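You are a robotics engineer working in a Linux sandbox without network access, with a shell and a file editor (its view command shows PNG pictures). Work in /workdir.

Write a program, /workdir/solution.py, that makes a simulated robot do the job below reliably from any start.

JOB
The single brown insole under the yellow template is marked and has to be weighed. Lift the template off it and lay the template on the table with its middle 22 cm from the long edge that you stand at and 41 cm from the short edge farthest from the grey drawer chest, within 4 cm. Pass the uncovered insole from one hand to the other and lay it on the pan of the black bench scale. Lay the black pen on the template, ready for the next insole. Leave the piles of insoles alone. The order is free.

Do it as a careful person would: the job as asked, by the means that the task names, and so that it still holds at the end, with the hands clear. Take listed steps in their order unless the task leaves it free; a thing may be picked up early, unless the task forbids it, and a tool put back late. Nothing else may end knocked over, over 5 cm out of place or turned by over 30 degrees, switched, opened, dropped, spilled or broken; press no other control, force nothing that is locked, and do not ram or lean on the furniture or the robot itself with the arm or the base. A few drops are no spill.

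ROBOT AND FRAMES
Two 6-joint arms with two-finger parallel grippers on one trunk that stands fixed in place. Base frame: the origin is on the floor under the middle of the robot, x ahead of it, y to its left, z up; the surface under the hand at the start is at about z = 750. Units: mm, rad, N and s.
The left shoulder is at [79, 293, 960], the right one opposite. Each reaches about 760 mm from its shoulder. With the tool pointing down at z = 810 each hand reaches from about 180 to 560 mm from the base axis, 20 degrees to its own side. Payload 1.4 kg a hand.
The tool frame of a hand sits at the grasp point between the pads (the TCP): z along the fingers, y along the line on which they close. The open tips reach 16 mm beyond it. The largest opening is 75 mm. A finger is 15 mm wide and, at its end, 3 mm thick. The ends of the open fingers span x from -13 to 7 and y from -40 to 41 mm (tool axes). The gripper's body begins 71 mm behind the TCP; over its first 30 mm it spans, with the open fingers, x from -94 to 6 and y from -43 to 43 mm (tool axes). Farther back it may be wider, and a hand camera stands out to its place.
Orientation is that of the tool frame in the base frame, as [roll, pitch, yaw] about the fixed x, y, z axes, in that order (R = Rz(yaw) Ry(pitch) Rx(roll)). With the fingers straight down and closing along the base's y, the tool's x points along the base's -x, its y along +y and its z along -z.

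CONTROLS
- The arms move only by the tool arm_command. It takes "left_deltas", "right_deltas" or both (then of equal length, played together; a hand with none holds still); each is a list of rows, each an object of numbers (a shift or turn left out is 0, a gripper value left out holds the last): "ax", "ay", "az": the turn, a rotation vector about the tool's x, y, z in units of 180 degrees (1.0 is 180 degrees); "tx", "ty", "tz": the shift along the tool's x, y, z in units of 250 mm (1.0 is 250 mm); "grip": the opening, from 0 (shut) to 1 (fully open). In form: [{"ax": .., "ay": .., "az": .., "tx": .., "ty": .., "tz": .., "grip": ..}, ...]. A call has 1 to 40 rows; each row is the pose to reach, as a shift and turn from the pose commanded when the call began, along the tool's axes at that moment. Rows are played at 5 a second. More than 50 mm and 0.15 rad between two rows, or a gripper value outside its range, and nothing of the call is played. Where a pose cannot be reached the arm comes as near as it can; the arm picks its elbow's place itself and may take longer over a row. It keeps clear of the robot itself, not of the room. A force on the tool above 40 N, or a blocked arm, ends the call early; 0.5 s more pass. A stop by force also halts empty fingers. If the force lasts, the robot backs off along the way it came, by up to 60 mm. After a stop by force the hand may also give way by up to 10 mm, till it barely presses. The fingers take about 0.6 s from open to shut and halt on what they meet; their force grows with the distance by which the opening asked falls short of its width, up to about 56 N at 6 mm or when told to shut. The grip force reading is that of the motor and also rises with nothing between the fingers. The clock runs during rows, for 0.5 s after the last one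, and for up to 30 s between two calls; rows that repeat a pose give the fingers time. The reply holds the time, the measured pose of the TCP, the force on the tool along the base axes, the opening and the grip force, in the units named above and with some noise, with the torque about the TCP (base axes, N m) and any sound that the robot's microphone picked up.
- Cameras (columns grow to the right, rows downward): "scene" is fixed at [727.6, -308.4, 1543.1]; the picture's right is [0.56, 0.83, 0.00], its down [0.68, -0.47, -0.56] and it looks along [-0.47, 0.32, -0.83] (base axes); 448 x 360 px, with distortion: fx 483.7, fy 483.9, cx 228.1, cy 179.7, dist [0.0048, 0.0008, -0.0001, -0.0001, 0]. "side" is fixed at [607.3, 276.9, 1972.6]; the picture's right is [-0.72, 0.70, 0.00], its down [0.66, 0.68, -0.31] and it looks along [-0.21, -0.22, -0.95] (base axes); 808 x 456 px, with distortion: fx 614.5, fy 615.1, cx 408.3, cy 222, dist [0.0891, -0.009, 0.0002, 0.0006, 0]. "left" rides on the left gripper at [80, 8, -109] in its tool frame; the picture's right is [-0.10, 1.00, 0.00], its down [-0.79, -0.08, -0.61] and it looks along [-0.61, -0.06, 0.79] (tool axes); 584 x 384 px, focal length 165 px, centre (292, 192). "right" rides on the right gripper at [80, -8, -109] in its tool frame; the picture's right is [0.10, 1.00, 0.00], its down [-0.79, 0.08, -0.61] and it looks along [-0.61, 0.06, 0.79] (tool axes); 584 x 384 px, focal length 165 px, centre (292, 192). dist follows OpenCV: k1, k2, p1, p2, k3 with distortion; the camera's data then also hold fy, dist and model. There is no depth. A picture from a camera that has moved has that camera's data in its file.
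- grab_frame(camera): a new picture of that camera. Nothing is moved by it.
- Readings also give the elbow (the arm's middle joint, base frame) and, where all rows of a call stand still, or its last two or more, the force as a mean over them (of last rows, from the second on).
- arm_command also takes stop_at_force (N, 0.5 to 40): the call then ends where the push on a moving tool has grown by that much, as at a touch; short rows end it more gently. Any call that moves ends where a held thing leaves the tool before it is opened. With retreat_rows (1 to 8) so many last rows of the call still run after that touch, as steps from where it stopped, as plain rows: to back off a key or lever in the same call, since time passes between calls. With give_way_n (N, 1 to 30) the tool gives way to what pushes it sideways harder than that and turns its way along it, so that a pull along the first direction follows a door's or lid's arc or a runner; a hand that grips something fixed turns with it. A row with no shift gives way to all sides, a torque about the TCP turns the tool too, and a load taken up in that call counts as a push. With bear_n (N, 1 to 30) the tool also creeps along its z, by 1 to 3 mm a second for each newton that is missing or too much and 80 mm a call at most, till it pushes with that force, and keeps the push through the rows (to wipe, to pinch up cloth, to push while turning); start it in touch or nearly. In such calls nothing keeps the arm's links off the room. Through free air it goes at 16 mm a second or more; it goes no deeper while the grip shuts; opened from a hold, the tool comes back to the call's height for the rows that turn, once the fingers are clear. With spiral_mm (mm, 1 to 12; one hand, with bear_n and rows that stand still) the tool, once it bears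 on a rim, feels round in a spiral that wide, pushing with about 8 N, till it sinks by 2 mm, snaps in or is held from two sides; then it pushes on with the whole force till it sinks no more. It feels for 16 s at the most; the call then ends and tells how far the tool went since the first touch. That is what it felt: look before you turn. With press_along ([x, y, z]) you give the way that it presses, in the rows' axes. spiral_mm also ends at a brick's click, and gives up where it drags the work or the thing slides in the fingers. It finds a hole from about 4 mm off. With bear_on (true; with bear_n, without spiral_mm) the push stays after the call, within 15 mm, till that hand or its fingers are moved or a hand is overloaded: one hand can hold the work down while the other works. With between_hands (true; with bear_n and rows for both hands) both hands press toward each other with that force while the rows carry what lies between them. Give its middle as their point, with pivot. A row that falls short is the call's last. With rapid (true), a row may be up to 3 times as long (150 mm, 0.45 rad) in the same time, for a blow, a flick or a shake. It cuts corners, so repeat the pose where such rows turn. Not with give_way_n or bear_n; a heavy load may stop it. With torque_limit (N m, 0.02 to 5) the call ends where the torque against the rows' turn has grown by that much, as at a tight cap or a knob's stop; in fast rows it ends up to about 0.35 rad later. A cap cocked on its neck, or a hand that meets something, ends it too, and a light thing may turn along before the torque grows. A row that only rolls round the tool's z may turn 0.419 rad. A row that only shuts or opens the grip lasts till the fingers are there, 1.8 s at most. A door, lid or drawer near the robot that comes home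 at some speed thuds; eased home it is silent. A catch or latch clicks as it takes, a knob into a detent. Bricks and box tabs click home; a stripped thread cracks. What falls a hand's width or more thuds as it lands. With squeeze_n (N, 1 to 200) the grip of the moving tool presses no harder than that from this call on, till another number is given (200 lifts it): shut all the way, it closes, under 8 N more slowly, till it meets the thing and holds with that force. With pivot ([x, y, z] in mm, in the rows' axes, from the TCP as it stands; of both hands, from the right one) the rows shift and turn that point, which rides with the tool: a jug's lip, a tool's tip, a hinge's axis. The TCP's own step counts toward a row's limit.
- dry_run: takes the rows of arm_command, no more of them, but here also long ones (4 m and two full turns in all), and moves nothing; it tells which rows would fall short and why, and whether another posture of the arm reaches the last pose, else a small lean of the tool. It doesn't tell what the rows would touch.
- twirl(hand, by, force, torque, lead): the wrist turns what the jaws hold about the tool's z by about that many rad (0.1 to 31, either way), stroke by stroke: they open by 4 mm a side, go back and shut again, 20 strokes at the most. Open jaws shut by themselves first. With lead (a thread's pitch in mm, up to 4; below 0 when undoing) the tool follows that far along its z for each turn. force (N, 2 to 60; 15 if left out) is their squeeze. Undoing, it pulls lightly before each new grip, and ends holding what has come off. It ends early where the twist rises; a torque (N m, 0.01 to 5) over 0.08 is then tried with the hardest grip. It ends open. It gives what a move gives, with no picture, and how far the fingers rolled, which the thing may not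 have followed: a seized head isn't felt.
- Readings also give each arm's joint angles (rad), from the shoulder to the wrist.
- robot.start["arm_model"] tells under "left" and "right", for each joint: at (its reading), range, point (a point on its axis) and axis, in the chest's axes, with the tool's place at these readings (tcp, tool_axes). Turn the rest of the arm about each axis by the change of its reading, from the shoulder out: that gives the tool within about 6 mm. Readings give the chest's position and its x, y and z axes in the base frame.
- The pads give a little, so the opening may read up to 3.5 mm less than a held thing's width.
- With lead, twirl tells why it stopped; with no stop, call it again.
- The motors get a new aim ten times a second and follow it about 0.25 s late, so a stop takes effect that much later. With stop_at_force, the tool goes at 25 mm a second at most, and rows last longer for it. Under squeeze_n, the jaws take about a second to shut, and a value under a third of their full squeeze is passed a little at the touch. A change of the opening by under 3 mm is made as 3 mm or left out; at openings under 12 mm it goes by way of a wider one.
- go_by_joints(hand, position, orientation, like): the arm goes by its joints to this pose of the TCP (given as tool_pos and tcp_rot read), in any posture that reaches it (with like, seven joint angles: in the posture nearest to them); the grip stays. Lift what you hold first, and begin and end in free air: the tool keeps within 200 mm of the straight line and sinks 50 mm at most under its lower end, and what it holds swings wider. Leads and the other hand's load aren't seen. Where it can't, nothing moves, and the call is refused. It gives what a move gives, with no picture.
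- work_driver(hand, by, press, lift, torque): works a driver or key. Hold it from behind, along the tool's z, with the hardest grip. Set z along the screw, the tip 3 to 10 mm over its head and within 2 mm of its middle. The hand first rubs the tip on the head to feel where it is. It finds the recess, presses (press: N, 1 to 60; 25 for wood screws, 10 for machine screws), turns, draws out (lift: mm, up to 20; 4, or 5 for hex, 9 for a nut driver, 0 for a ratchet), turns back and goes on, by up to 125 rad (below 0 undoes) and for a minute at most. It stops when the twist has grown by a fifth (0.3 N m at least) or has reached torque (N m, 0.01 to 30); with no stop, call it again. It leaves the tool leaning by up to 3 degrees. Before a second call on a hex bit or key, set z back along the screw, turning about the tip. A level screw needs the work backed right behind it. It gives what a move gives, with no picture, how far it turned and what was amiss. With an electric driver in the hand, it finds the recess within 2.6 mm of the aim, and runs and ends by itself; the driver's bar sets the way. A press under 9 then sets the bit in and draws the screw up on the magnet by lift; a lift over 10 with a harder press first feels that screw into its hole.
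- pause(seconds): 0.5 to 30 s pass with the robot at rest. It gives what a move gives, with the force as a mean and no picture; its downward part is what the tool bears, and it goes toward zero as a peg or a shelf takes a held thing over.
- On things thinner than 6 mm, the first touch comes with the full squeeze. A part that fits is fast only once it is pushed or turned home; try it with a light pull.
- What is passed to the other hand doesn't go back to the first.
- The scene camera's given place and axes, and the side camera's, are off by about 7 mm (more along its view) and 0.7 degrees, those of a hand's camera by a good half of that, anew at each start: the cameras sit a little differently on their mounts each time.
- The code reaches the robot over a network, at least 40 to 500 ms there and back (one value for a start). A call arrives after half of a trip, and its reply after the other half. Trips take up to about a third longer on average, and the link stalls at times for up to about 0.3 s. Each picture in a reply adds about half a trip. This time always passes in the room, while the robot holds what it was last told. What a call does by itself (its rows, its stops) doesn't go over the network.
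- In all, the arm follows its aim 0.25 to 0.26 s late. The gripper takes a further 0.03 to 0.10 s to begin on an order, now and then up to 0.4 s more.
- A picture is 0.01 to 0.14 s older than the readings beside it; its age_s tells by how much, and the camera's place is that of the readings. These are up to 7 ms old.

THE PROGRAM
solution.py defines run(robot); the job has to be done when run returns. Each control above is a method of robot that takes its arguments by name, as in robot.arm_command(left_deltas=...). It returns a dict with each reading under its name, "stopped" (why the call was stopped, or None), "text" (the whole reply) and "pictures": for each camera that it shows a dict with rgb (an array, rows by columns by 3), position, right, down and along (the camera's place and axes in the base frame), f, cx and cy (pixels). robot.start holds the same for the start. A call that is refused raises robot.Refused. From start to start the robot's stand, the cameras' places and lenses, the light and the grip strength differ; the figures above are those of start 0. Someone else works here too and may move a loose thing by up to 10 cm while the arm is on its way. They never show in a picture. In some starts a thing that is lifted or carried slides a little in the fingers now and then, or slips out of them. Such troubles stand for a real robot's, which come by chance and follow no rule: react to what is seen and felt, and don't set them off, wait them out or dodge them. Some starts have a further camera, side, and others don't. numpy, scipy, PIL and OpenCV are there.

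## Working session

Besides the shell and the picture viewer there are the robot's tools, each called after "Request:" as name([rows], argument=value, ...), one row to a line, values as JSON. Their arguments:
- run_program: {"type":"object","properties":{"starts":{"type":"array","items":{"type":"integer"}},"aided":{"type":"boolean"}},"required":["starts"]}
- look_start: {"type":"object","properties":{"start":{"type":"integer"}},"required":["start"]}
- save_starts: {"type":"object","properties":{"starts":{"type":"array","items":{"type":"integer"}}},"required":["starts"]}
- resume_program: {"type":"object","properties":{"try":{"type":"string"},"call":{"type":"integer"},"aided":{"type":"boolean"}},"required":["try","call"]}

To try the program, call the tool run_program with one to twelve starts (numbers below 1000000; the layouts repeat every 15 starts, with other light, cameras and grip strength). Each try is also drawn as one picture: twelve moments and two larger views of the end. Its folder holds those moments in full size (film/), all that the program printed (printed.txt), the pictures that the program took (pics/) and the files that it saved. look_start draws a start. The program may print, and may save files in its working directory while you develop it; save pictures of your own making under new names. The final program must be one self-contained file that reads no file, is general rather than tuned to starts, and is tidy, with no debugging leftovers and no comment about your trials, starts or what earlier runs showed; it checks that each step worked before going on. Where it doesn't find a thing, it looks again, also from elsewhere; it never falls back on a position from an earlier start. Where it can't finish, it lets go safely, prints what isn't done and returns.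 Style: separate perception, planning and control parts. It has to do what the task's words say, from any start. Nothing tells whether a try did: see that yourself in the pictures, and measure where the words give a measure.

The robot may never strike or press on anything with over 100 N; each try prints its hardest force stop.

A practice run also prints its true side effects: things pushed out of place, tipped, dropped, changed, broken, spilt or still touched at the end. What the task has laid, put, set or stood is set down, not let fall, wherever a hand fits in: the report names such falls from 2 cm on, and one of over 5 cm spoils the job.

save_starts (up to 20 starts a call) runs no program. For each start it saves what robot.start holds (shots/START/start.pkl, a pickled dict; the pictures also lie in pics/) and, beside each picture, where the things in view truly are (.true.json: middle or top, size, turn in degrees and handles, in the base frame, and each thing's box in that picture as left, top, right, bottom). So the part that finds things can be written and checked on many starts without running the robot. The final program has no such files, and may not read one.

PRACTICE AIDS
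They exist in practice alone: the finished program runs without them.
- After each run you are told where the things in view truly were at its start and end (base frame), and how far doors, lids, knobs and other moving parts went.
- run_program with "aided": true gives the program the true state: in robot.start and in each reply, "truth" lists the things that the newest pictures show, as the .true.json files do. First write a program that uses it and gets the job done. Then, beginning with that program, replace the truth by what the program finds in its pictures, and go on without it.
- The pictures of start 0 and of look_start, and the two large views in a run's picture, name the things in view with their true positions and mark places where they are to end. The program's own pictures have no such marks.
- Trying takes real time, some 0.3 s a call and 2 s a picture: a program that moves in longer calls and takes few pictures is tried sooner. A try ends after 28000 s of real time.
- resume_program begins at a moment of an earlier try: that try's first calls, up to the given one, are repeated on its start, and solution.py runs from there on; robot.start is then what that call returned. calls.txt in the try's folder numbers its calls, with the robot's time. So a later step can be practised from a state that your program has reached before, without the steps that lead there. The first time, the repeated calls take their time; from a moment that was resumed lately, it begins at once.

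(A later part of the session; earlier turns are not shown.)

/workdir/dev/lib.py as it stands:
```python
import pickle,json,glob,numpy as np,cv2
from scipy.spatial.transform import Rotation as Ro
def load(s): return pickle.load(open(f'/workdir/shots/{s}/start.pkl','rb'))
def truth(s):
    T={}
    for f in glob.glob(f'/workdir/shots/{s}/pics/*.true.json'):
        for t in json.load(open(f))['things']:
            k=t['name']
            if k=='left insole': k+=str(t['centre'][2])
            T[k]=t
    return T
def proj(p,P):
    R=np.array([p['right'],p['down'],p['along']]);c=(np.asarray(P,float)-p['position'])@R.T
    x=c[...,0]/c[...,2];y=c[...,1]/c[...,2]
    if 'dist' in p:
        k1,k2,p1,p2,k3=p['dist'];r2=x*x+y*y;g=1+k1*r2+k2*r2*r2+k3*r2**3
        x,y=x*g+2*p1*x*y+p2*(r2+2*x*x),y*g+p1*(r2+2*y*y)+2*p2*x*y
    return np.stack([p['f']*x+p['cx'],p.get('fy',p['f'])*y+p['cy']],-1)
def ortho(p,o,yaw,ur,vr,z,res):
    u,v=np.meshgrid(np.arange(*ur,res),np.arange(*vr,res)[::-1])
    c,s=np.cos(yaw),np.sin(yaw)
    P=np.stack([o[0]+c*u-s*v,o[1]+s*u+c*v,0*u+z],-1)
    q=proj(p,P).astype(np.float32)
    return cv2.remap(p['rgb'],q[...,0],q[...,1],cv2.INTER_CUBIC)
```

```bash
cd /workdir/dev/src; cat b_perc.py
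```

```text
# ======================================================================================
# Perception: pictures and colours
# ======================================================================================

def sample(image, pixels):
    pixels = pixels.astype(np.float32)
    return cv2.remap(image, pixels[..., 0], pixels[..., 1], cv2.INTER_LINEAR,
                     borderMode=cv2.BORDER_REPLICATE)


def balanced(rgb):
    """The picture without its colour cast and at a set exposure, taking the steel table for pale grey."""
    rgb = rgb.astype(np.float32)
    pixels = cv2.blur(rgb, (3, 3))[::3, ::3].reshape(-1, 3) + 1
    pale = pixels[pixels.min(1) >= np.percentile(pixels.min(1), 70)]
    tints, cast = pale / pale.mean(1, keepdims=True), np.ones(3)
    for tolerance in (0.3, 0.15, 0.08, 0.05):
        alike = (norm(tints - cast, axis=1) < tolerance) & (pale.max(1) < 250)
        if alike.sum() > 20:
            cast = np.median(tints[alike], axis=0)
    gain = np.clip(150 / np.median(pale), 0.75, 1.5)
    return (gain * np.where(rgb.min(-1, keepdims=True) > 250, rgb, rgb / cast)).astype(np.float32)


class View:
    """A picture with its camera's pose and lens; `free` marks the pixels that show the room."""

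    def __init__(self, picture):
        self.rgb = balanced(picture["rgb"])
        axes = np.array([picture["right"], picture["down"], picture["along"]]).T
        self.camera = pose(picture["position"], Rotation.from_matrix(axes).as_matrix())
        self.focal = np.array([picture["f"], picture.get("fy", picture["f"])])
        self.centre = np.array([picture["cx"], picture["cy"]]) - 0.5
        self.radial = picture.get("dist", (0.0, 0.0))[:2]
        self.free = np.zeros(self.rgb.shape[:2], np.float32)
        self.free[3:-3, 3:-3] = 1

    def within(self, frame):
        """The same view, with `frame` in the place of the base frame."""
        other = copy(self)
        other.camera = inv(frame) @ self.camera
        return other

    def project(self, points, frame=np.eye(4)):
        """Pixels of points given in `frame`; those behind the camera fall outside the picture."""
        local = apply(inv(self.camera) @ frame, points)
        ray = local[..., :2] / np.maximum(local[..., 2:], 1e-3)
        square = np.minimum((ray * ray).sum(-1, keepdims=True), 1.5)
        ray = ray * (1 + self.radial[0] * square + self.radial[1] * square ** 2)
        return np.clip(ray * self.focal + self.centre, -3000, 3000)

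    def from_above(self, centre, half, z, step):
        """A square of the plane at height z as seen from above (columns along x, rows along y):
        its colours, which of them are in view, and the points they belong to."""
        offsets = step * np.arange(-int(half / step), int(half / step) + 1)
        xy = np.stack(np.meshgrid(centre[0] + offsets, centre[1] + offsets), -1)
        pixels = self.project(np.dstack([xy, np.full(xy.shape[:2], z)]))
        return sample(self.rgb, pixels), sample(self.free, pixels) > 0.5, xy


def disc(size):
    return cv2.getStructuringElement(cv2.MORPH_ELLIPSE, (size, size))


def yellowness(rgb):
    r, g, b = np.moveaxis(rgb, -1, 0)
    return np.clip(((g - b) - 0.75 * (r - g)) / (r + g + b + 150) / 0.12, 0, 1.2)


def warmth(rgb):
    return np.clip((rgb[..., 0] - rgb[..., 2]) / (rgb[..., 0] + rgb[..., 2] + 60) / 0.2, 0, 1.2)


def redness(rgb):
    """High on the floor and on cardboard, low on all that lies on the table."""
    red, green = np.moveaxis(cv2.blur(rgb, (3, 3)), -1, 0)[:2]
    return np.clip(((red - green) / (red + green + 10) - 0.135) / 0.05, 0, 1)


def brownness(rgb):
    return warmth(rgb) * np.clip(1.3 - 1.6 * yellowness(rgb), 0, 1)


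def brown_patch(rgb):
    return np.minimum(1.6 * brownness(rgb), 1) * (1 - redness(rgb))


def darkness(rgb):
    return -np.log(rgb.max(-1) + 20)


def black_patch(rgb):
    """Colourless and much darker than the table near by."""
    shade = rgb.max(-1)
    near = cv2.blur(cv2.dilate(cv2.medianBlur(shade, 5), disc(15)), (9, 9))
    return np.clip((0.85 - shade / np.maximum(near, 90)) / 0.4, 0, 1) * (1 - np.minimum(2 * warmth(rgb), 1))


def black_streak(rgb):
    """Thin, dark, and with table or template on both sides."""
    shade = rgb.max(-1)
    level = cv2.morphologyEx(shade, cv2.MORPH_CLOSE, disc(13))
    ground = cv2.medianBlur(np.clip(rgb, 0, 255).astype(np.uint8), 15).astype(np.float32)
    contrast = np.clip((1 - shade / (level + 1)) / 0.5, 0, 1)
    return contrast * np.clip((ground.max(-1) - 55) / 30, 0, 1) * np.clip(1.5 - 3 * brownness(ground), 0, 1)


# ======================================================================================
# Perception: the things' shapes
# ======================================================================================

class Outline:
    """A flat thing, as counter-clockwise rings of corners in its own frame. A corner is
    (x, y, top z, bottom z), with a fifth number where its bottom stands out in y."""

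    SPACING = 4.0

    def __init__(self, *rings):
        rings = [np.array([(*corner, 0)[:5] for corner in ring], float) for ring in rings]
        self.tops = [ring[:, :3] for ring in rings]
        self.bottoms = [np.c_[ring[:, 0], ring[:, 1] + ring[:, 4], ring[:, 3]] for ring in rings]
        self.radius = max(norm(top[:, :2], axis=1).max() for top in self.tops)
        samples = []
        for top, bottom in zip(self.tops, self.bottoms):
            for this in range(len(top)):
                side = top[this] - top[this - 1]
                count = round(norm(side[:2]) / self.SPACING)
                for back in (np.arange(count) + 0.5) / max(count, 1):
                    samples.append((top[this] - back * side,
                                    bottom[this] - back * (bottom[this] - bottom[this - 1]),
                                    side / norm(side)))
        self.upper, self.lower, self.tangent = np.moveaxis(np.array(samples), 1, 0)

    def silhouette(self, view, frame):
        """The rim as the view shows it: points, their pixels, outward normals and weights."""
        eye = apply(inv(frame), view.camera[:3, 3])
        flank_seen = (np.cross(self.tangent, self.upper - self.lower) * (eye - self.upper)).sum(1) > 0
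        points = np.where(flank_seen[:, None], self.lower, self.upper)
        pixels = view.project(points, frame)
        along = view.project(points + self.tangent, frame) - pixels
        length = norm(along, axis=1) + 1e-9
        normals = np.c_[-along[:, 1], along[:, 0]] / length[:, None]
        body = np.zeros(view.free.shape, np.uint8)
        for top, bottom in zip(self.tops, self.bottoms):
            a, b = (np.round(16 * view.project(ring, frame)).astype(np.int32) for ring in (top, bottom))
            cv2.fillPoly(body, [a], 255, shift=4)
            for flank in np.stack([a, np.roll(a, -1, 0), np.roll(b, -1, 0), b], 1):
                cv2.fillConvexPoly(body, flank, 255, shift=4)
        seen = (sample(view.free, pixels[None])[0] > 0.5) & (sample(body, (pixels + 2 * normals)[None])[0] < 128)
        return points[seen], pixels[seen], normals[seen], np.minimum(length[seen] * self.SPACING / 3, 1)

    def kernel(self, yaw, step, band, solid, width):
        """A filter that weighs the inside (all of it if solid, else a band) against a band outside."""
        half = int((self.radius + band) / step) + 2
        mask = np.zeros((2 * half + 1, 2 * half + 1), np.uint8)
        for top in self.tops:
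            corners = apply(flat_pose((0, 0), 0, yaw), top * [1, width, 1])[:, :2] / step + half
            cv2.fillPoly(mask, [np.round(16 * corners).astype(np.int32)], 1, shift=4)
        brush = disc(2 * round(band / step) + 1)
        inside = mask if solid else mask - cv2.erode(mask, brush)
        outside = cv2.dilate(mask, brush) - mask
        return (inside / inside.sum() - outside / outside.sum()).astype(np.float32)


def rounded_rectangle(length, width, radius):
    return [(*(np.sign(direction(45 + quarter)) * [length / 2 - radius, width / 2 - radius]
               + radius * direction(quarter + part)), 0, 0)
            for quarter in (0, 90, 180, 270) for part in (0, 30, 60, 90)]


def rod(*sections):
    """The ring of a round bar along x, from its (x, radius) sections."""
    def half(sections, sign):
        x, radius = sections[-1]
        return [(x, sign * radius, 0.1, -0.1) for x, radius in sections] + [(x, 0, radius, -radius)]

    return half(sections, -1) + half(sections[::-1], 1)


@dataclass(frozen=True, eq=False)
class Thing:
    name: str
    outline: Outline
    rest: float                 # height of its origin over what it lies on
    patch: Callable             # 1 on the thing and 0 round it, in a view from above
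    rim: Callable               # falls off at its rim, in any picture
    band: float = 10.0
    solid: bool = True
    slender: bool = False       # too thin for a picture to tell how it leans
    least_match: float = 0.4    # of a search, to be worth a closer look
    least_fit: float = 0.7      # of a fit, to be believed


# The template and the insole have their x from heel to toe, the pen from tip to button.
TEMPLATE = Thing("template", Outline([
@@TPL@@
]), rest=8.0, patch=lambda rgb: np.minimum(1.5 * yellowness(rgb), 1), rim=yellowness)

INSOLE = Thing("insole", Outline([
@@INS@@
]), rest=6.0, patch=brown_patch, rim=brownness, least_fit=0.65)

UNCOVERED = replace(INSOLE, rim=warmth)     # the insole's rim while the template lies on it
HELD_INSOLE = replace(INSOLE, least_match=0.3, least_fit=0.55)     # squashed, and partly hidden
INSOLE_UNDER_TEMPLATE = pose([6, 7, -4])
TEMPLATE_ON_INSOLE = pose([0, 0, 9], rot([np.radians(2.5), 0, 0]))      # over the table
TEMPLATE_ON_TABLE = 6.0

PEN = Thing("pen", Outline(     # its black parts: cone and grip, core, button
    rod((-71.5, 1.3), (-56, 4.5), (-50, 5), (-22, 5)), rod((30, 3), (55.5, 3)), rod((64, 4.3), (74, 4.3)),
), rest=5.0, patch=black_streak, rim=darkness, band=8.0, slender=True, least_match=0.3, least_fit=0.55)

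SCALE = Thing("scale", Outline(rounded_rectangle(220, 170, 20)), rest=PAN_Z - TABLE_Z,
              patch=black_patch, rim=darkness, solid=False, least_match=0.25, least_fit=0.45)
DISPLAY = [(x, y, 0) for x in range(-90, -64, 4) for y in range(-26, 27, 4)]    # on the scale


# ======================================================================================
# Perception: finding and fitting
# ======================================================================================

WIDE_REACHES = (16, 12, 10, 8, 6, 4, 3, 2, 2)   # pixels within which a fit seeks edges, round by round
GOOD_FIT = 0.6                                  # of a thing whose place is roughly known


@dataclass
class Sighting:
    pose: np.ndarray
    quality: float              # 0 to 1
    width: float = 1.0          # under 1 where a grip squashes the thing


def search(view, thing, centre, radius, z, width=1.0):
    """The level poses at height z, within radius of centre, that match the picture; best first."""
    step = 2.0
    colours, seen, xy = view.from_above(centre, radius + thing.outline.radius + 2 * thing.band, z, step)
    evidence = ((thing.patch(colours) - 0.5 * (not thing.slender)) * seen).astype(np.float32)
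    scores, yaws = 0.0, 0
    for yaw in range(0, 180, 3):
        kernel = thing.outline.kernel(yaw, step, thing.band, thing.solid, width)
        for turn, turned_kernel in ((0, kernel), (180, kernel[::-1, ::-1].copy())):
            match = cv2.matchTemplate(evidence, turned_kernel, cv2.TM_CCORR)
            scores, yaws = np.maximum(scores, match), np.where(match > scores, yaw + turn, yaws)
    border = len(kernel) // 2
    xy = xy[border:-border, border:-border]
    scores[norm(xy - centre, axis=2) > radius] = 0
    found = []
    while len(found) < 3 and scores.max() > thing.least_match:
        peak = np.unravel_index(scores.argmax(), scores.shape)
        found.append(Sighting(flat_pose(xy[peak], z, yaws[peak]), scores[peak], width))
        scores[norm(xy - xy[peak], axis=2) < 50] = 0
    return found


def find_steps(feature, pixels, normals, reach):
    """How far along each normal the feature falls off most, and by how much."""
    offsets = np.arange(-reach - 2, reach + 2.01, 0.5)
    profiles = sample(feature, pixels[:, None] + offsets[None, :, None] * normals[:, None])
    step_filter = np.array([0.5, 1, 1, 0.6, 0, -0.6, -1, -1, -0.5]) / 3.1
    fall = np.lib.stride_tricks.sliding_window_view(profiles, 9, axis=1) @ step_filter
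    offsets = offsets[4:-4]
    peak = np.clip(np.argmax(fall * (1 - 0.3 * (offsets / reach) ** 2), 1), 1, len(offsets) - 2)
    before, top, after = (fall[np.arange(len(fall)), peak + k] for k in (-1, 0, 1))
    between = np.clip(0.5 * (before - after) / np.minimum(before - 2 * top + after, -1e-6), -1, 1)
    return offsets[peak] + 0.5 * between, top


def adjust(misfit, values, spread, weights, softness):
    """One robust least-squares step on `values`, which are expected within `spread` of zero."""
    now = misfit(values)
    slopes = np.array([(misfit(values + 1e-3 * nudge) - now) / 1e-3 for nudge in np.diag(spread)]).T
    weights = weights / (softness ** 2 + now ** 2)
    normal = slopes.T @ (slopes * weights[:, None]) + np.eye(len(values))
    return values - spread * np.linalg.solve(normal, slopes.T @ (weights * now) + values / spread)


def nudged(frame, values):
    return pose(frame[:3, 3] + values[:3], rot(values[3:6]) @ frame[:3, :3])


def fit(view, thing, guess, width=1.0, reaches=(14, 10, 6, 4, 3, 2, 2)):
    """The full pose near `guess` that lays the thing's rim on the edges in the picture."""
    feature = thing.rim(view.rgb)
    lean = 0.03 if thing.slender else 0.15
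    spread = np.array([50, 50, 20, lean, lean, 0.5, 0.02 if width < 1 else 1e-4])
    values = np.zeros(7)

    def frame(v):
        return nudged(guess, v) @ np.diag([1, width + v[6], 1, 1])

    for reach in reaches:
        points, pixels, normals, weights = thing.outline.silhouette(view, frame(values))
        if len(points) < 12:
            return Sighting(guess, 0.0, width)
        grain = np.maximum(0.7 * view.focal[0] / norm(apply(frame(values), points) - view.camera[:3, 3], axis=1), 1)
        offsets, falls = find_steps(feature, pixels, normals * grain[:, None], reach)
        edges, clear = pixels + normals * (grain * offsets)[:, None], falls > 0.25

        def misfit(v):
            return ((view.project(points, frame(v)) - edges) * normals).sum(1) / grain

        for _ in range(4):
            values = adjust(misfit, values, spread, weights * clear, max(0.6, reach / 3))
    agreed = clear & (abs(misfit(values)) < 1.2)
    quality = weights @ agreed / max(weights.sum(), 0.2 * len(thing.outline.upper))
    return Sighting(nudged(guess, values), quality, width + values[6])


def identify(view, thing, expected, z, known=None, radius=160.0, width=1.0):
    """The thing in a hand's view, at about height z and near its expected pose, or None.
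    Where it is `known` to have been last, it may be half hidden."""
    guesses = [match.pose for match in search(view, thing, expected[:2, 3], radius, z, width)]
    too_high = 45 if thing.slender else 24      # the top of a pile is higher than that
    half_hidden = None
    for guess in guesses + [expected]:
        found = fit(view, thing, guess, width, WIDE_REACHES)
        if not -30 < found.pose[2, 3] - z < too_high:
            continue
        if found.quality > thing.least_fit:
            return found
        if found.quality > 0.47 and known is not None and apart(found.pose, known) < 20:
            half_hidden = half_hidden or found
    return half_hidden


def level_by(view, template):
    """Turn a hand's view about its camera until the table under the sighted template lies level,
    and return the height at which the table then lies."""
    grounds = [template @ pose([0, 0, -TEMPLATE_ON_TABLE])]
    insole = fit(view, UNCOVERED, template @ INSOLE_UNDER_TEMPLATE)
    if insole.quality > GOOD_FIT:
        grounds = [template @ inv(TEMPLATE_ON_INSOLE), insole.pose @ pose([0, 0, -INSOLE.rest])]
    eye, up = view.camera[:3, 3], np.mean([ground[:3, 2] for ground in grounds], axis=0)
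    turn = pose(eye) @ pose(rotation=rot(np.cross(up, [0, 0, 1]))) @ pose(-eye)
    view.camera = turn @ view.camera
    return np.mean([(turn @ ground)[2, 3] for ground in grounds])


def pan_of(view, scale):
    """The pan's pose, with its x pointing away from the scale's pale green display."""
    def green(frame):
        return np.mean(sample(view.rgb, view.project(DISPLAY, frame)[None])[0] @ [-0.5, 1, -0.5])

    ends = (scale, scale @ flat_pose((0, 0), 0, 180))
    return levelled(max(ends, key=green) @ pose([PAN_OFFSET, 0, 0]))


def share_taken(view, taken, points, frame):
    """How many of these points, given in `frame`, the view shows in front of a marked pixel."""
    return sample(taken * view.free, view.project(points, frame)[None]).mean()


def fuller_side(plus, minus):
    """+1 or -1 for the side whose room is clearly more taken than the other's, else 0."""
    return np.sign(plus - minus) if max(plus, minus) > max(0.1, 2 * min(plus, minus)) else 0


def cramped_finger(view, tool, opening):
    """The side, along the tool's y, where a finger has no room beside the insole: at its tip for
    the template or the scale, higher up for a pile."""
    low = (black_patch(view.rgb) > 0.6) | (yellowness(view.rgb) > 0.6)
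    high = brown_patch(view.rgb) > 0.5

    def share(taken, side, lowest, highest):
        flank = np.array([(6 - rise * across, side * (opening / 2 + 8 + 0.29 * rise), 16 - rise)
                          for rise in range(0, 61, 3) for across in np.linspace(0, 1, 6)])
        heights = apply(tool, flank)[:, 2] - apply(tool, flank[0])[2]
        return share_taken(view, taken, flank[(lowest <= heights) & (heights <= highest)], tool)

    return fuller_side(*(max(share(low, side, -1, 12), share(high, side, 30, 44)) for side in (1, -1)))


def overhung_side(view, insole):
    """The side, along the insole's y, where a leaning pile reaches to it or over it."""
    piles = brown_patch(view.rgb) > 0.5
    lanes = ([(x, 52 * side, 30) for x in range(-100, 101, 5)] for side in (1, -1))
    return fuller_side(*(share_taken(view, piles, lane, insole) for lane in lanes))


# ======================================================================================
# Perception: the table's edges
# ======================================================================================

@dataclass
class Edge:
    normal: np.ndarray          # points onto the table
    point: np.ndarray           # middle of the stretch that was seen
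    length: float

    def depth(self, xy):
        """How far inside the edge a point lies."""
        return (np.asarray(xy) - self.point) @ self.normal


def table_rim(view, z=TABLE_Z):
    """Points where the steel top ends against the floor, with their inward directions."""
    colours, seen, xy = view.from_above((450, 100), 650, z, 2.0)
    smooth = cv2.blur(colours, (3, 3))
    outside = cv2.morphologyEx(((redness(colours) > 0.5) & seen).astype(np.uint8), cv2.MORPH_OPEN, disc(3))
    grey = (smooth.min(-1) > 60) & (warmth(smooth) < 0.35) & seen
    top = cv2.morphologyEx(grey.astype(np.uint8), cv2.MORPH_OPEN, disc(3))
    rim = (top > cv2.erode(top, disc(3))) & (cv2.dilate(outside, disc(11)) > 0)
    slope = cv2.GaussianBlur(top.astype(np.float32), (0, 0), 3)
    inward = np.dstack(np.gradient(slope)[::-1])[rim]
    return xy[rim], inward / (norm(inward, axis=1, keepdims=True) + 1e-9)


def straight_edge(points, inward, yaws):
    """The longest straight stretch of rim whose inward direction has one of these yaws."""
    best = np.zeros((0, 2)), None
    for normal in map(direction, yaws):
        facing = points[inward @ normal > 0.9]
        if len(facing) > len(best[0]):
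            depth = np.sort(facing @ normal)
            start = depth[np.argmax(np.searchsorted(depth, depth + 5) - np.arange(len(depth)))]
            on_line = facing[abs(facing @ normal - start - 2.5) <= 2.5]
            if len(on_line) > len(best[0]):
                best = on_line, normal
    on_line, rough = best
    if len(on_line) < 25:
        return None
    normal = np.linalg.svd(on_line - on_line.mean(0), full_matrices=False)[2][1]
    return Edge(normal * np.sign(normal @ rough), on_line.mean(0), 2.0 * len(on_line) / abs(rough).max())


def long_edge(rim):
    """The edge that the robot stands at."""
    edge = straight_edge(*rim, np.arange(-80, 81, 1.0))
    return edge if edge and edge.length > 150 and -450 < edge.depth((0, 0)) < 0 else None


def short_edge(rim, front, inner):
    """The edge at the robot's left, beyond the point `inner`; the drawer chest stands at the
    table's other end."""
    points, inward = rim
    yaw = bearing(front.normal) - 90
    plausible = (front.depth(points) > 15) & ((inner - points) @ direction(yaw) > 60)
    edge = straight_edge(points[plausible], inward[plausible], yaw + np.arange(-6, 6.1, 1.0))
    return edge if edge and edge.length > 90 else None


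# ======================================================================================
# Perception: the hand cameras
# ======================================================================================

# A finger's outline as its camera sees it, in the tool frame, with y from the finger's pad.
FINGER = np.array([(-31.3, 0.6, -17.5), (-5.1, -0.2, 13.9), (6.4, 0.7, 15.4), (4.8, 2.8, 18.6),
                   (5.5, 7.7, -11.5), (6.6, 21.1, -46.3)])
FINGER_SAMPLES = (12, 3, 1, 6, 12)
FINGER_ROOT = np.array([(6, 35, -71), (-60, 0, -60)])
GRIPPER_BODY = np.array(list(product((-94, 6), (-52, 52), (-66, -130))), float)


def nominal_mount(side):
    """The pose of a hand's camera in its tool frame, as the robot reckons with it."""
    sign = 1 if side == "left" else -1
    axes = [[-0.0975 * sign, -0.7869, -0.6093], [0.9952, -0.0771 * sign, -0.0596 * sign],
            [0, -0.6122, 0.7907]]
    return pose([80.2, 7.85 * sign, -109.2], Rotation.from_matrix(axes).as_matrix())


def both_fingers(corners, opening):
    return [(corners + [0, opening / 2, 0]) * [1, sign, 1] for sign in (1, -1)]


def mask_gripper(view, tool, opening):
    """Take the pixels that the hand itself covers out of the view."""
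    parts = both_fingers(np.vstack([FINGER, FINGER_ROOT]), opening) + [GRIPPER_BODY]
    covered = np.zeros(view.free.shape, np.uint8)
    for part in parts:
        pixels = np.round(view.project(part, tool)).astype(np.int32)
        cv2.fillPoly(covered, [cv2.convexHull(pixels) if part is GRIPPER_BODY else pixels], 1)
    view.free[cv2.dilate(covered, disc(5)) > 0] = 0


def fit_mount(view, nominal, opening):
    """Where the camera really sits on the hand, from the fingers' outline in its picture."""
    points, tangents = [], []
    for sign, corners in zip((1, -1), both_fingers(FINGER, opening)):
        for a, b, count in zip(corners, corners[1:], FINGER_SAMPLES):
            points += [a + (b - a) * (k + 0.5) / count for k in range(count)]
            tangents += [sign * (b - a) / norm(b - a)] * count
    points, tangents = np.array(points), np.array(tangents)

    def outline(values):
        tool = view.camera @ inv(nudged(nominal, values))
        pixels = view.project(points, tool)
        along = view.project(points + 0.3 * tangents, tool) - pixels
        return pixels, np.c_[along[:, 1], -along[:, 0]] / norm(along, axis=1, keepdims=True)

    feature = darkness(view.rgb)
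    smooth = cv2.GaussianBlur(feature, (0, 0), 1)
    shifts = np.array(list(product(range(-14, 15), repeat=2)), float)[:, None]
    mm_per_pixel = norm(nominal[:3, 3]) / view.focal[0]
    trials = []
    for forward in range(-15, 16, 3):
        pixels, normals = outline(np.r_[nominal[:3, 2] * forward, 0, 0, 0])
        falls = sample(smooth, pixels - 1.5 * normals + shifts) - sample(smooth, pixels + 1.5 * normals + shifts)
        scores = np.clip(falls, -0.1, 0.3).mean(1)
        trials.append((scores.max(), *(-mm_per_pixel * shifts[scores.argmax(), 0]), forward))
    values = np.r_[nominal[:3, :3] @ max(trials)[1:], 0, 0, 0]
    spread = np.array([5, 5, 5, 0.003, 0.003, 0.003])
    for reach in (4, 3, 2, 2):
        pixels, normals = outline(values)
        offsets, falls = find_steps(feature, pixels, normals, reach)
        edges = pixels + normals * offsets[:, None]
        values = adjust(lambda v: ((outline(v)[0] - edges) * normals).sum(1), values, spread,
                        2.5 * (falls > 0.15), 0.7)
    return Sighting(nudged(nominal, values), np.mean((abs(offsets) < 0.8) & (falls > 0.15)))
```

```bash
cd /workdir/dev/src; cat z_dbg.py x_oor.py x_under.py ed.py; cat ../tr.sh; cat ../sumr.py; cat ins.txt tpl.txt; ls /workdir /workdir/dev
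```

```text
import pickle as _pk, traceback as _tb
np.set_printoptions(precision=1,suppress=True,linewidth=200)
_LOG=[];_TXT=[];_J=[None];_PICS=[]
def _w(*a): _TXT.append('%6.1f '%_J[0].link.readings['clock']+' '.join(str(x) for x in a))
def _d(M): return '%s %s'%(M[:3,3],np.degrees(Rotation.from_matrix(M[:3,:3]).as_euler('xyz')))
def _wrap(name,f):
    g=globals()[name]
    def h(*a,**k):
        r=g(*a,**k);f(r,*a,**k);return r
    globals()[name]=h
def _wrapm(c,name,f,pre=False):
    g=getattr(c,name)
    def h(*a,**k):
        if pre: f(*a,**k);return g(*a,**k)
        r=g(*a,**k);f(r,*a,**k);return r
    setattr(c,name,h)
def _fit(r,v,t,g,*a,**k): _w('  fit',getattr(v,'n',''),t.name,'%.2f w%.2f'%(r.quality,r.width),_d(r.pose));_LOG.append(('fit',v.n,t.name,v.camera.copy(),g,r.pose,r.quality,r.width))
_wrap('fit',_fit)
_wrap('search',lambda r,v,t,*a,**k:_w('  search',v.n,t.name,*['%.2f %s %d;'%(x.quality,x.pose[:2,3],round(yaw_of(x.pose))) for x in r]))
_wrap('fit_mount',lambda r,v,n,o:_w('  mount %.2f'%r.quality,r.pose[:3,3]-n[:3,3]))
_wrap('long_edge',lambda r,*a:_w('  long',r and '%s %.1f %.0f'%(r.point,bearing(r.normal),r.length)))
_wrap('short_edge',lambda r,*a:_w('  short',r and '%s %.1f %.0f'%(r.point,bearing(r.normal),r.length)))
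_wrap('fuller_side',lambda r,*a:_w('crowd %.2f %.2f'%tuple(a),r))
_wrap('template_goal',lambda r,*a:_w('goal',_d(r)))
_wrap('plan_handover',lambda r,*a:_w('spot',_d(r)))
_wrap('plan_move',lambda r,*a:_w('plan',r[0].side,r[1].x,r[1].heading,r[1].tilt,_d(r[2])))
def _view(self,camera):
    r=self.robot.grab_frame(camera=camera);v=View(r['pictures'][camera]);v.n=len(_PICS);p=dict(r['pictures'][camera])
    _PICS.append((camera,p,{k:x for k,x in self.readings.items() if k not in('pictures','text','truth','arm_model')},[a.mount.pose for a in _J[0].arms],r.get('truth')));return v
Link.view=_view
def _play(r,s,t,*a,**k): _w('    mv',s.side[0],s.tip,'err',s.tool[:3,3]-t[:3,3],'F',np.array(s.reading('force')),'o',s.reading('opening'),s.reading('grasp_force'),(r or '')[:70],('OOR',[l[:230] for l in s.link.readings['text'].split('\n') if 'out of reach' in l],np.array(s.reading('joint angles')).round(2).tolist()) if 'out of reach' in s.link.readings['text'] else '',[l for l in s.link.readings['text'].split('\n') if 'sound' in l or 'clear' in l] or '')
_wrapm(Arm,'play',_play)
_wrapm(Arm,'touch_down',lambda r,s,d:_w('touch',r,s.tip))
_wrapm(Job,'follow',lambda r,s,a,t,*x:_w(' follow',t.name,r))
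_wrapm(Job,'inspect_load',lambda r,s,a:_w(' load',a.load.thing.name,_d(inv(a.load.in_hand)@inv(tool_pose((0,0,0),a.load.grip.heading,a.load.grip.tilt))),a.reading('opening'),a.reading('grasp_force')))
for _n in('measure_table','calibrate','pick','pick_insole','swing_heel','lift','carry','set_down','check_template','check_insole','check_pen','hand_over','recover','seize'): _wrapm(Job,_n,lambda *a,_n=_n,**k:_w('==',_n),True)
_wrapm(Job,'__init__',lambda r,s,*a:_J.__setitem__(0,s))
_print=print
def print(*a): _w('PRINT',*a);_print(*a)
_run=run
def run(robot):
    try: _run(robot)
    except Exception: _print(_tb.format_exc()[-900:])
    finally:
        open('trace.txt','w').write('\n'.join(_TXT)+'\n');_pk.dump((_LOG,_PICS),open('log.pkl','wb'))
np.set_printoptions(precision=1,suppress=True,linewidth=200)
def run(robot):
    job=Job(robot);a=job.left;link=job.link
    def sync(note):
        t=a.tool;c=link.readings['clock']
        try:
            link.readings=robot.go_by_joints(hand='left',position=list(a.reading('tool_pos')),orientation=list(a.reading('tcp_rot')),like=list(a.reading('joint angles')))
            a.commanded=t
            print(note,'moved',a.tool[:3,3]-t[:3,3],'%.1f deg %.1f s'%(angle_between(a.tool,t),link.readings['clock']-c),np.array(a.reading('joint angles')).round(2).tolist(),[l[:200] for l in link.readings['text'].split('\n') if not l.startswith(('left_','right_','chest','clock'))])
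        except robot.Refused as e: print(note,'refused',e)
    def lags():
        o=[]
        for dz in (20,-20,-10):
            a.play(raised(a.commanded,dz));o.append(a.tool[:3,3]-a.commanded[:3,3])
        print(*o)
    job.right.park()
    a.move(tool_pose((480,20,850),-45,35));lags();sync('free');lags()
    a.play(tool_pose((600,-100,850),-45,35));sync('stretched')
    a.play(tool_pose((480,20,850),-45,35));lags()
    a.play(tool_pose((600,-100,850),-45,35));a.play(tool_pose((550,-50,850),-45,35));sync('back')
    a.play(tool_pose((480,20,850),-45,35));lags()

_li=Job.lay_insole
_CASE={(501,98):[(95,15),(82,35),(88,25)],(537,134):[(75,15),(80,0),(62,40)]}
def _lay(self):
    if self.tries[INSOLE]==1:
        du,dv=_CASE.get(tuple(_T0[:2]))[_T0[2]%3]
        arm,view=self.locate(INSOLE,[self.left])
        old=self.places[INSOLE]
        g=Grip(8,-57,(-9,0),8,opening=70,squeeze=1,holds=(0,0),heading=90-6,tilt=20)
        arm.travel(g.at(old,100),opening=70)
        tip=self.line_up(arm,INSOLE,g,(40,14));arm.touch_down(tip[2]+9)
        a,c,up=levelled(self.places[INSOLE])[:3,:3].T
        t=arm.tool
        arm.move(pose(14*c-2.5*up)@t,step=6);arm.move(pose((du+8)*c+dv*a-2.5*up)@t,step=6)
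        arm.move(pose(70*up-20*c)@arm.tool)
        self.places[INSOLE]=old
        _w('SHOVED',du,dv)
    _li(self)
Job.lay_insole=_lay
_T0=[0,0]
_run2=run
def run(robot):
    _T0[:]=[t for t in robot.start['truth'] if 'template' in t['name']][0]['centre'][:2]+[int(robot.start['pictures']['scene']['position'][0]*10)]
    _run2(robot)
Job.lay_pen=Job.check_pen=lambda s:None
TRIES=3
Job.hand_over=lambda s:(s.recover(),_stop())
def _stop(): raise KeyError
_tb.format_exc=lambda:str(__import__('sys').exc_info()[:2])
def sub(f,a,b):
    s=open(f).read(); assert s.count(a)==1,(f,a,s.count(a)); open(f,'w').write(s.replace(a,b))
def between(f,a,b,new):
    s=open(f).read();i=s.index(a);j=s.index(b,i) if b else len(s);open(f,'w').write(s[:i]+new+s[j:])
H,P,C,D,J,Z='a_head.py','b_perc.py','c_plan.py','d_ctrl.py','e_job.py','z_dbg.py'
#!/bin/bash
# tr.sh run_start t0 t1 [mv]
f=$(ls /workdir/runs/*$1*/trace.txt | tail -1)
awk -v a=$2 -v b=$3 '$1>=a && $1<=b' $f | { if [ -z "$4" ]; then grep -v '  mv'; else cat; fi; } | cut -c1-170
import sys,glob,re
for d in sorted(glob.glob(f'/workdir/runs/{sys.argv[1]}_start*')):
    L=open(d+'/trace.txt').read().split('\n');o=d.split('_start')[1]+':'
    for i,l in enumerate(L):
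        if '== seize' in l: o+=' '+re.sub(r'\s+',' ',L[i-1].split('follow')[1]).replace('template','T').replace('insole','I').replace('pen','P').strip()
        if ' goal ' in l: o+=' G'+l.split('goal')[1].split(']')[0][:13]+']'
    print(o)
    for l in L:
        if 'PRINT Setback' in l or 'stopped' in l or 'OOR' in l or 'sound' in l: print('     ',l[:7],l[7:].split('Setback in')[-1][-150:])
    (-127, -1, 0.9, -1.1), (-125.7, -8.9, 1, -1.1), (-122.1, -16.7, 1.2, -0.9),
    (-114.1, -25.3, 1.6, -0.4), (-100.9, -31, 2.3, 0.2), (-85.7, -33.5, 3.4, 1.4),
    (-65.5, -33.1, 4.7, 2.7), (-45.4, -32.9, 5.1, 3.1), (-25.2, -33.2, 3.9, 1.8),
    (-5, -35.3, 2.4, 0.4), (15, -39.9, 1, -1), (35.2, -44.6, 0.2, -1.8), (60.5, -45.7, -0.1, -2.1),
    (80.4, -42.3, -0.1, -2.1), (100.8, -34, 0, -2), (117.1, -21, 0.1, -1.9),
    (125.4, -6.6, 0.2, -1.9), (127, 5, 0.2, -1.8), (125.3, 12.9, 0.2, -1.8),
    (121.6, 21.1, 0.2, -1.9), (111.5, 31.8, 0.1, -2), (96.1, 40.5, 0, -2.1),
    (75.8, 45.6, -0.1, -2.1), (60.4, 45.7, -0.1, -2.1), (43, 44.3, 0, -2.1), (25, 37.5, 0.6, -1.4),
    (5.1, 28.7, 1.6, -0.4), (-15.1, 24.9, 3.2, 1.1), (-30.3, 25.1, 4.2, 2.2),
    (-49.5, 27.3, 5.1, 3), (-70.6, 29.9, 4.6, 2.5), (-90.7, 30.2, 3, 1), (-105.7, 27.5, 2, 0),
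    (-117.9, 20, 1.4, -0.6), (-125, 9, 1, -1),    (-115.5, 1, 0.8, -0.2), (-114.7, -3.6, 0.8, -0.2), (-113.1, -8.4, 1, -0.1),
    (-108.7, -14.4, 1.3, 0.2), (-100.3, -19, 1.9, 0.8), (-90, -19.6, 2.6, 1.5),
    (-80, -19.7, 3.3, 2.2), (-80, -32.9, 3.3, 2.2), (-80, -34.4, 2.4, -3.2, -2.3),
    (-52.4, -31.3, 4.2, -1.4, -2.3), (-52.4, -29.8, 5.1, 4), (-52.4, -18.4, 5.1, 4),
    (-39.9, -17.1, 4.8, 3.8), (-25, -15.9, 3.5, 2.5), (-10.1, -16.8, 2.7, 1.7),
    (-0.1, -18.8, 1.9, 0.8), (10.2, -21.6, 1.1, 0.1), (15.8, -25.2, 0.8, -0.2),
    (15.8, -34.8, 0.8, -0.2), (15.8, -36.3, 0, -5.7, -2.3), (30, -43.1, -0.7, -6.3, -2.3),
    (45, -47.9, -0.8, -6.5, -2.3), (58.4, -49.1, -0.8, -6.4, -2.3), (58.4, -47.6, 0.1, -0.9),
    (58.4, -39.5, 0.1, -0.9), (70.1, -40.1, 0.1, -1), (85.1, -36.9, 0, -1),
    (100.5, -29.6, 0.1, -0.9), (111.2, -18.9, 0.2, -0.8), (114.3, -10.1, 0.3, -0.8),
    (115.5, -2, 0.3, -0.7), (113.7, 9.3, 0.3, -0.8), (107.3, 20.2, 0.2, -0.8),
    (99.8, 26.7, 0.1, -0.9), (92.1, 32.2, 0, -1), (92.1, 39.4, 0, -1),
    (92.1, 40.9, -0.9, -6.5, 2.3), (80, 45.4, -0.8, -6.5, 2.3), (65, 48.1, -0.8, -6.4, 2.3),
    (47.1, 48.8, -0.8, -6.4, 2.3), (47.1, 47.3, 0.1, -1), (47.1, 39.9, 0.1, -1),
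    (34.7, 36.6, 0, -1), (19.8, 31, 0.7, -0.4), (4.8, 25, 1.4, 0.4), (-10.1, 20.9, 2.7, 1.7),
    (-25, 19.6, 3.5, 2.5), (-43.1, 20.4, 4.9, 3.9), (-43.1, 34.4, 4.9, 3.9),
    (-43.1, 35.9, 4, -1.6, 2.3), (-64.7, 36.2, 3.5, -2.1, 2.3), (-64.7, 34.7, 4.4, 3.4),
    (-64.7, 21.4, 4.4, 3.4), (-85, 21.9, 2.9, 1.9), (-100.2, 20.7, 1.9, 0.9),
    (-108.3, 16.4, 1.3, 0.3), (-113, 10.8, 1, -0.1), (-114.7, 5.6, 0.8, -0.2),/workdir:
dev
pics
runs
shots
solution.py
start0

/workdir/dev:
ba.py
base.py
c1.py
crop.py
data.py
e1.py
e2.py
e3.py
e4.py
e5.py
e6.py
e7.py
e8.py
e9.py
f1.py
f2.py
f3.py
fing.py
g1.py
g2.py
g3.py
k1.py
k2.py
kin.py
lib.py
mk.sh
mont.py
o1.py
o2.py
out
pile.py
q1.py
q2.py
sol.py
src
srv.py
summ.py
sumr.py
t1.py
t10.py
t11.py
t12.py
t2.py
t20.py
t21.py
t22.py
t23.py
t24.py
t25.py
t3.py
t4.py
t5.py
t6.py
t7.py
t8.py
t9.py
tile.py
tr.sh
trk.py
v1.py
vl.py
vp.py
```

```bash
cd /workdir/dev; cat t23.py; ls ../runs | tail -40 | tr '\n' ' '; ls ../runs/029_start1094; python3 t23.py 023 029 | cut -c1-200
```

```text
import glob,re,sys
for d in sorted(sum((glob.glob(f'/workdir/runs/{r}_start*') for r in sys.argv[1:]),[])):
    L=open(d+'/trace.txt').read().split('\n')
    for i,l in enumerate(L):
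        if '== check_insole' in l and ' mv ' in L[i-1] and 'touch' in L[i-4]:
            ld=[x for x in L[:i] if ' load insole' in x][-1];fo=[x for x in L[:i] if 'follow insole' in x][-1]
            print(d[-12:],fo.split('insole')[1],ld.split('insole')[1],'| after',L[i-2].split(' o ')[1].strip(),L[i-1].split(' o ')[1].strip())
018_start3 018_start30 019_start0 019_start21 019_start3 020_start21 020_start24 020_start30 021_start0 021_start21 021_start24 021_start3 021_start30 021_start9 022_start15 022_start24 022_start9 023_start110 023_start111 023_start112 023_start113 023_start114 023_start115 023_start116 023_start117 023_start118 023_start119 029_start1004 029_start1011 029_start1041 029_start1044 029_start1045 029_start1071 029_start1085 029_start1088 029_start1094 029_start115 030_start1088 031_start1044 032_start1088 calls.txt
film
film.png
log.pkl
pics
printed.txt
solution.py
trace.txt
023_start110  [-1.5 -3.9 -6.1]  [ 0.2 -0.9 -4.4] [-0.5 -1.4  0.8] 50.2 20.4 | after 75.0 0.1 75.0 0.0
023_start111  [-1.9 -4.5 -9.4]  [-5.   2.7 -9.9] [-3.6 -6.1 -0.9] 48.1 21.9 | after 74.9 0.1 75.1 0.1
023_start112  [-3.2 -4.3 -6.4]  [ 0.6  0.3 -6.3] [-0.9 -0.2 -1. ] 50.0 21.0 | after 75.0 0.0 75.0 0.1
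023_start113  [-1.1 -3.7 -9. ]  [ -3.1   5.9 -19.5] [ -6.3 -11.1  -1. ] 51.9 20.6 | after 74.6 0.1 74.8 0.1
023_start114  [-3.3 -3.  -4.6]  [-1.3 -0.4 -3.5] [ 0.2  0.3 -0.9] 49.2 21.2 | after 74.8 0.0 75.0 0.1
023_start116  [-4.1 -5.8 -8.2]  [-3.6 -0.  -6.8] [3.2 0.2 1.5] 47.9 21.4 | after 74.9 0.1 74.9 0.0
023_start117  [-3.8 -5.3 -7.7]  [-0.3 -0.4 -7.2] [-1.7  0.2 -0.7] 49.1 21.4 | after 74.9 0.0 75.1 0.1
023_start118  [-3.4 -1.6 -2.7]  [-0.8 -1.2 -2.5] [ 1.1  1.1 -0.5] 50.2 21.7 | after 74.9 0.1 74.9 0.0
023_start119  [-2.6 -5.3 -6.9]  [-0.4 -0.2 -4.5] [-0.4  1.1 -1.3] 50.0 21.0 | after 74.7 0.2 74.7 0.0
29_start1004  [-2.1 -5.1 -7. ]  [ 0.9 -0.2 -5.9] [-0.9  0.3 -1.3] 50.0 21.3 | after 75.0 0.2 75.0 0.1
29_start1011  [-3.6 -6.2 -6.3]  [-6.9  2.8 -6.1] [-3.1 -6.6 -2.7] 48.3 22.1 | after 75.1 0.2 75.1 0.0
29_start1041  [-0.9 -4.4 -8.1]  [  1.9   5.3 -12.8] [-6.2 -6.8 -2.4] 51.6 21.4 | after 74.4 0.1 74.5 0.1
29_start1044  [-1.6 -7.6 -3.2]  [  3.7   9.8 -15.6] [-7.1 -8.9 -6.6] 48.1 19.4 | after 74.5 0.1 75.0 0.0
29_start1045  [-1.3 -4.5 -6.6]  [-1.4 -0.  -6.5] [ 1.4  0.2 -0.7] 48.2 21.4 | after 75.0 0.1 75.0 0.0
29_start1071  [-2.8 -5.1 -8.4]  [ -4.    2.8 -12.4] [-4.8 -8.  -1.5] 50.9 21.9 | after 74.9 0.2 74.9 0.0
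29_start1085  [-0.5 -4.1 -6.7]  [ 0.6  1.  -2.4] [ 0.7 -2.3  1. ] 48.9 19.5 | after 75.1 0.1 75.1 0.2
29_start1094  [-2.3 -5.  -7.2]  [ 1.5  0.1 -9.3] [-1.4  1.  -0.2] 50.8 20.5 | after 74.8 0.6 74.8 0.8
029_start115  [-4.3 -4.6 -6.3]  [-4.2 -0.9 -2.7] [ 1.2 -0.2 -1. ] 49.1 21.4 | after 75.1 0.1 75.1 0.1
```

```bash
cd /workdir/dev; cat t7.py; echo; cat t8.py; echo; cat ../runs/029_start1094/printed.txt | head -20; ls ../runs/029_start1094/* | head -30
```

```text
import sys;sys.path.insert(0,'/workdir/dev')
from vp import *
import glob,os
np.set_printoptions(precision=1,suppress=True,linewidth=200)
T=lambda r,s:pose(r[s+'_tool_pos'],Rotation.from_euler('xyz',r[s+'_tcp_rot']).as_matrix())
for d in sorted(sum((glob.glob('/workdir/runs/'+a+'*') for a in sys.argv[1:]),[])):
    L,P=runlog(os.path.basename(d))
    idx=[i for i in range(len(P)) if P[i][0]=='right' and 30<P[i][2]['left_opening']<60 and P[i][2]['right_opening']>70]
    if not idx: continue
    idx=[i for i in idx if i-idx[0]<7]
    r0,r1=P[idx[0]][2],P[idx[-1]][2];l,r=T(r1,'left'),T(r1,'right');h=np.r_[direction(bearing(l[:2,2])),0]
    f=[x for x in L if x[1]==idx[-1]][-1][5];g=[x for x in L if x[1]==idx[0]-1][-1][5]
    tl=lambda F,t:np.degrees(np.arccos(-(inv(F)@t)[2,2]))
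    print(d[-3:],len(idx),'left moved',l[:3,3]-T(r0,'left')[:3,3],'tips %.0f corners %.0f'%((apply(r,TIP)-apply(l,TIP))@h,(apply(r,[-94,0,-71])-apply(l,[-94,0,-71]))@h),'read tilts %.1f %.1f'%(tl(np.eye(4),l),tl(np.eye(4),r)),'rel %.1f %.1f'%(tl(g,T(r0,'left')),tl(f,r)),'x %.0f %.0f'%(apply(inv(g)@T(r0,'left'),TIP)[0],apply(inv(f)@r,TIP)[0]))

from lib import load
from sol import *
import sol
st=load(0);K={s:Kinematics(st,s) for s in('left','right')}
print(K['left'].low,K['left'].high)
U=np.array([1,1])/2**.5;V=np.array([1,-1])/2**.5
STANDS=np.array([(501,98.5),(607.5,205),(608,63),(537,134),(572,98),(572,169)])
def best(arms,grips,p): return max(K[a].ease(g.at(p),g.at(p,60)) for a in arms for g in grips)
print('dir      ',*['%5d'%a for a in range(0,360,45)])
for c in STANDS:
    print(c)
    rows={'heel42':(c+[9,1],-45,756,['left'],[replace(HEEL_GRIP,tilt=42)]),'tmpl':(c,-45,758,['left'],TEMPLATE_GRIP.variants((35,42))),
     'pen':(c+[-196,-109],-108,755,['left','right'],PEN_GRIP.variants((30,38))),
     'tip35':(c+[9,1],-45,756,['left'],[replace(FINGERTIP,tilt=35,y=-10,roll=15)]),
     'tip45':(c+[9,1],-45,756,['left'],[replace(FINGERTIP,tilt=45,y=-10,roll=15)]),
     'tip45r0':(c+[9,1],-45,756,['left'],[replace(FINGERTIP,tilt=45,y=-10)]),
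     'tip42h45':(c+[9,1],-45,756,['left'],[replace(FINGERTIP,tilt=42,y=-10,heading=45)]),
     'tip42h90R':(c+[9,1],-45,756,['right'],[replace(FINGERTIP,tilt=42,y=-10,heading=h) for h in(60,90)])}
    for n,(xy,yaw,z,arms,g) in rows.items():
        print('  %-9s'%n,*['%5.2f'%best(arms,g,flat_pose(xy+100*direction(a-45),z,yaw)) for a in range(0,360,45)])

Setback in passing the insole from hand to hand onto the scale: the insole lies off the pan.
Setback in passing the insole from hand to hand onto the scale: it is out of reach.
Setback in passing the insole from hand to hand onto the scale: it is out of reach.
Setback in passing the insole from hand to hand onto the scale: it is out of reach.
Setback in passing the insole from hand to hand onto the scale: it is out of reach.
Setback in passing the insole from hand to hand onto the scale: it is out of reach.
Setback in passing the insole from hand to hand onto the scale: it is out of reach.
Setback in passing the insole from hand to hand onto the scale: it is out of reach.
Done: laying the template at its place on the table
NOT done: passing the insole from hand to hand onto the scale
Done: laying the pen on the template
../runs/029_start1094/calls.txt
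../runs/029_start1094/film.png
../runs/029_start1094/log.pkl
../runs/029_start1094/printed.txt
../runs/029_start1094/solution.py
../runs/029_start1094/trace.txt

../runs/029_start1094/film:
00_0s.png
01_15s.png
02_31s.png
03_47s.png
04_60s.png
05_78s.png
06_97s.png
07_119s.png
08_138s.png
09_165s.png
10_192s.png
11_223s.png

../runs/029_start1094/pics:
000_left.json
000_left.png
000_right.json
000_right.png
000_scene.json
000_scene.png
000_side.json
000_side.png
```

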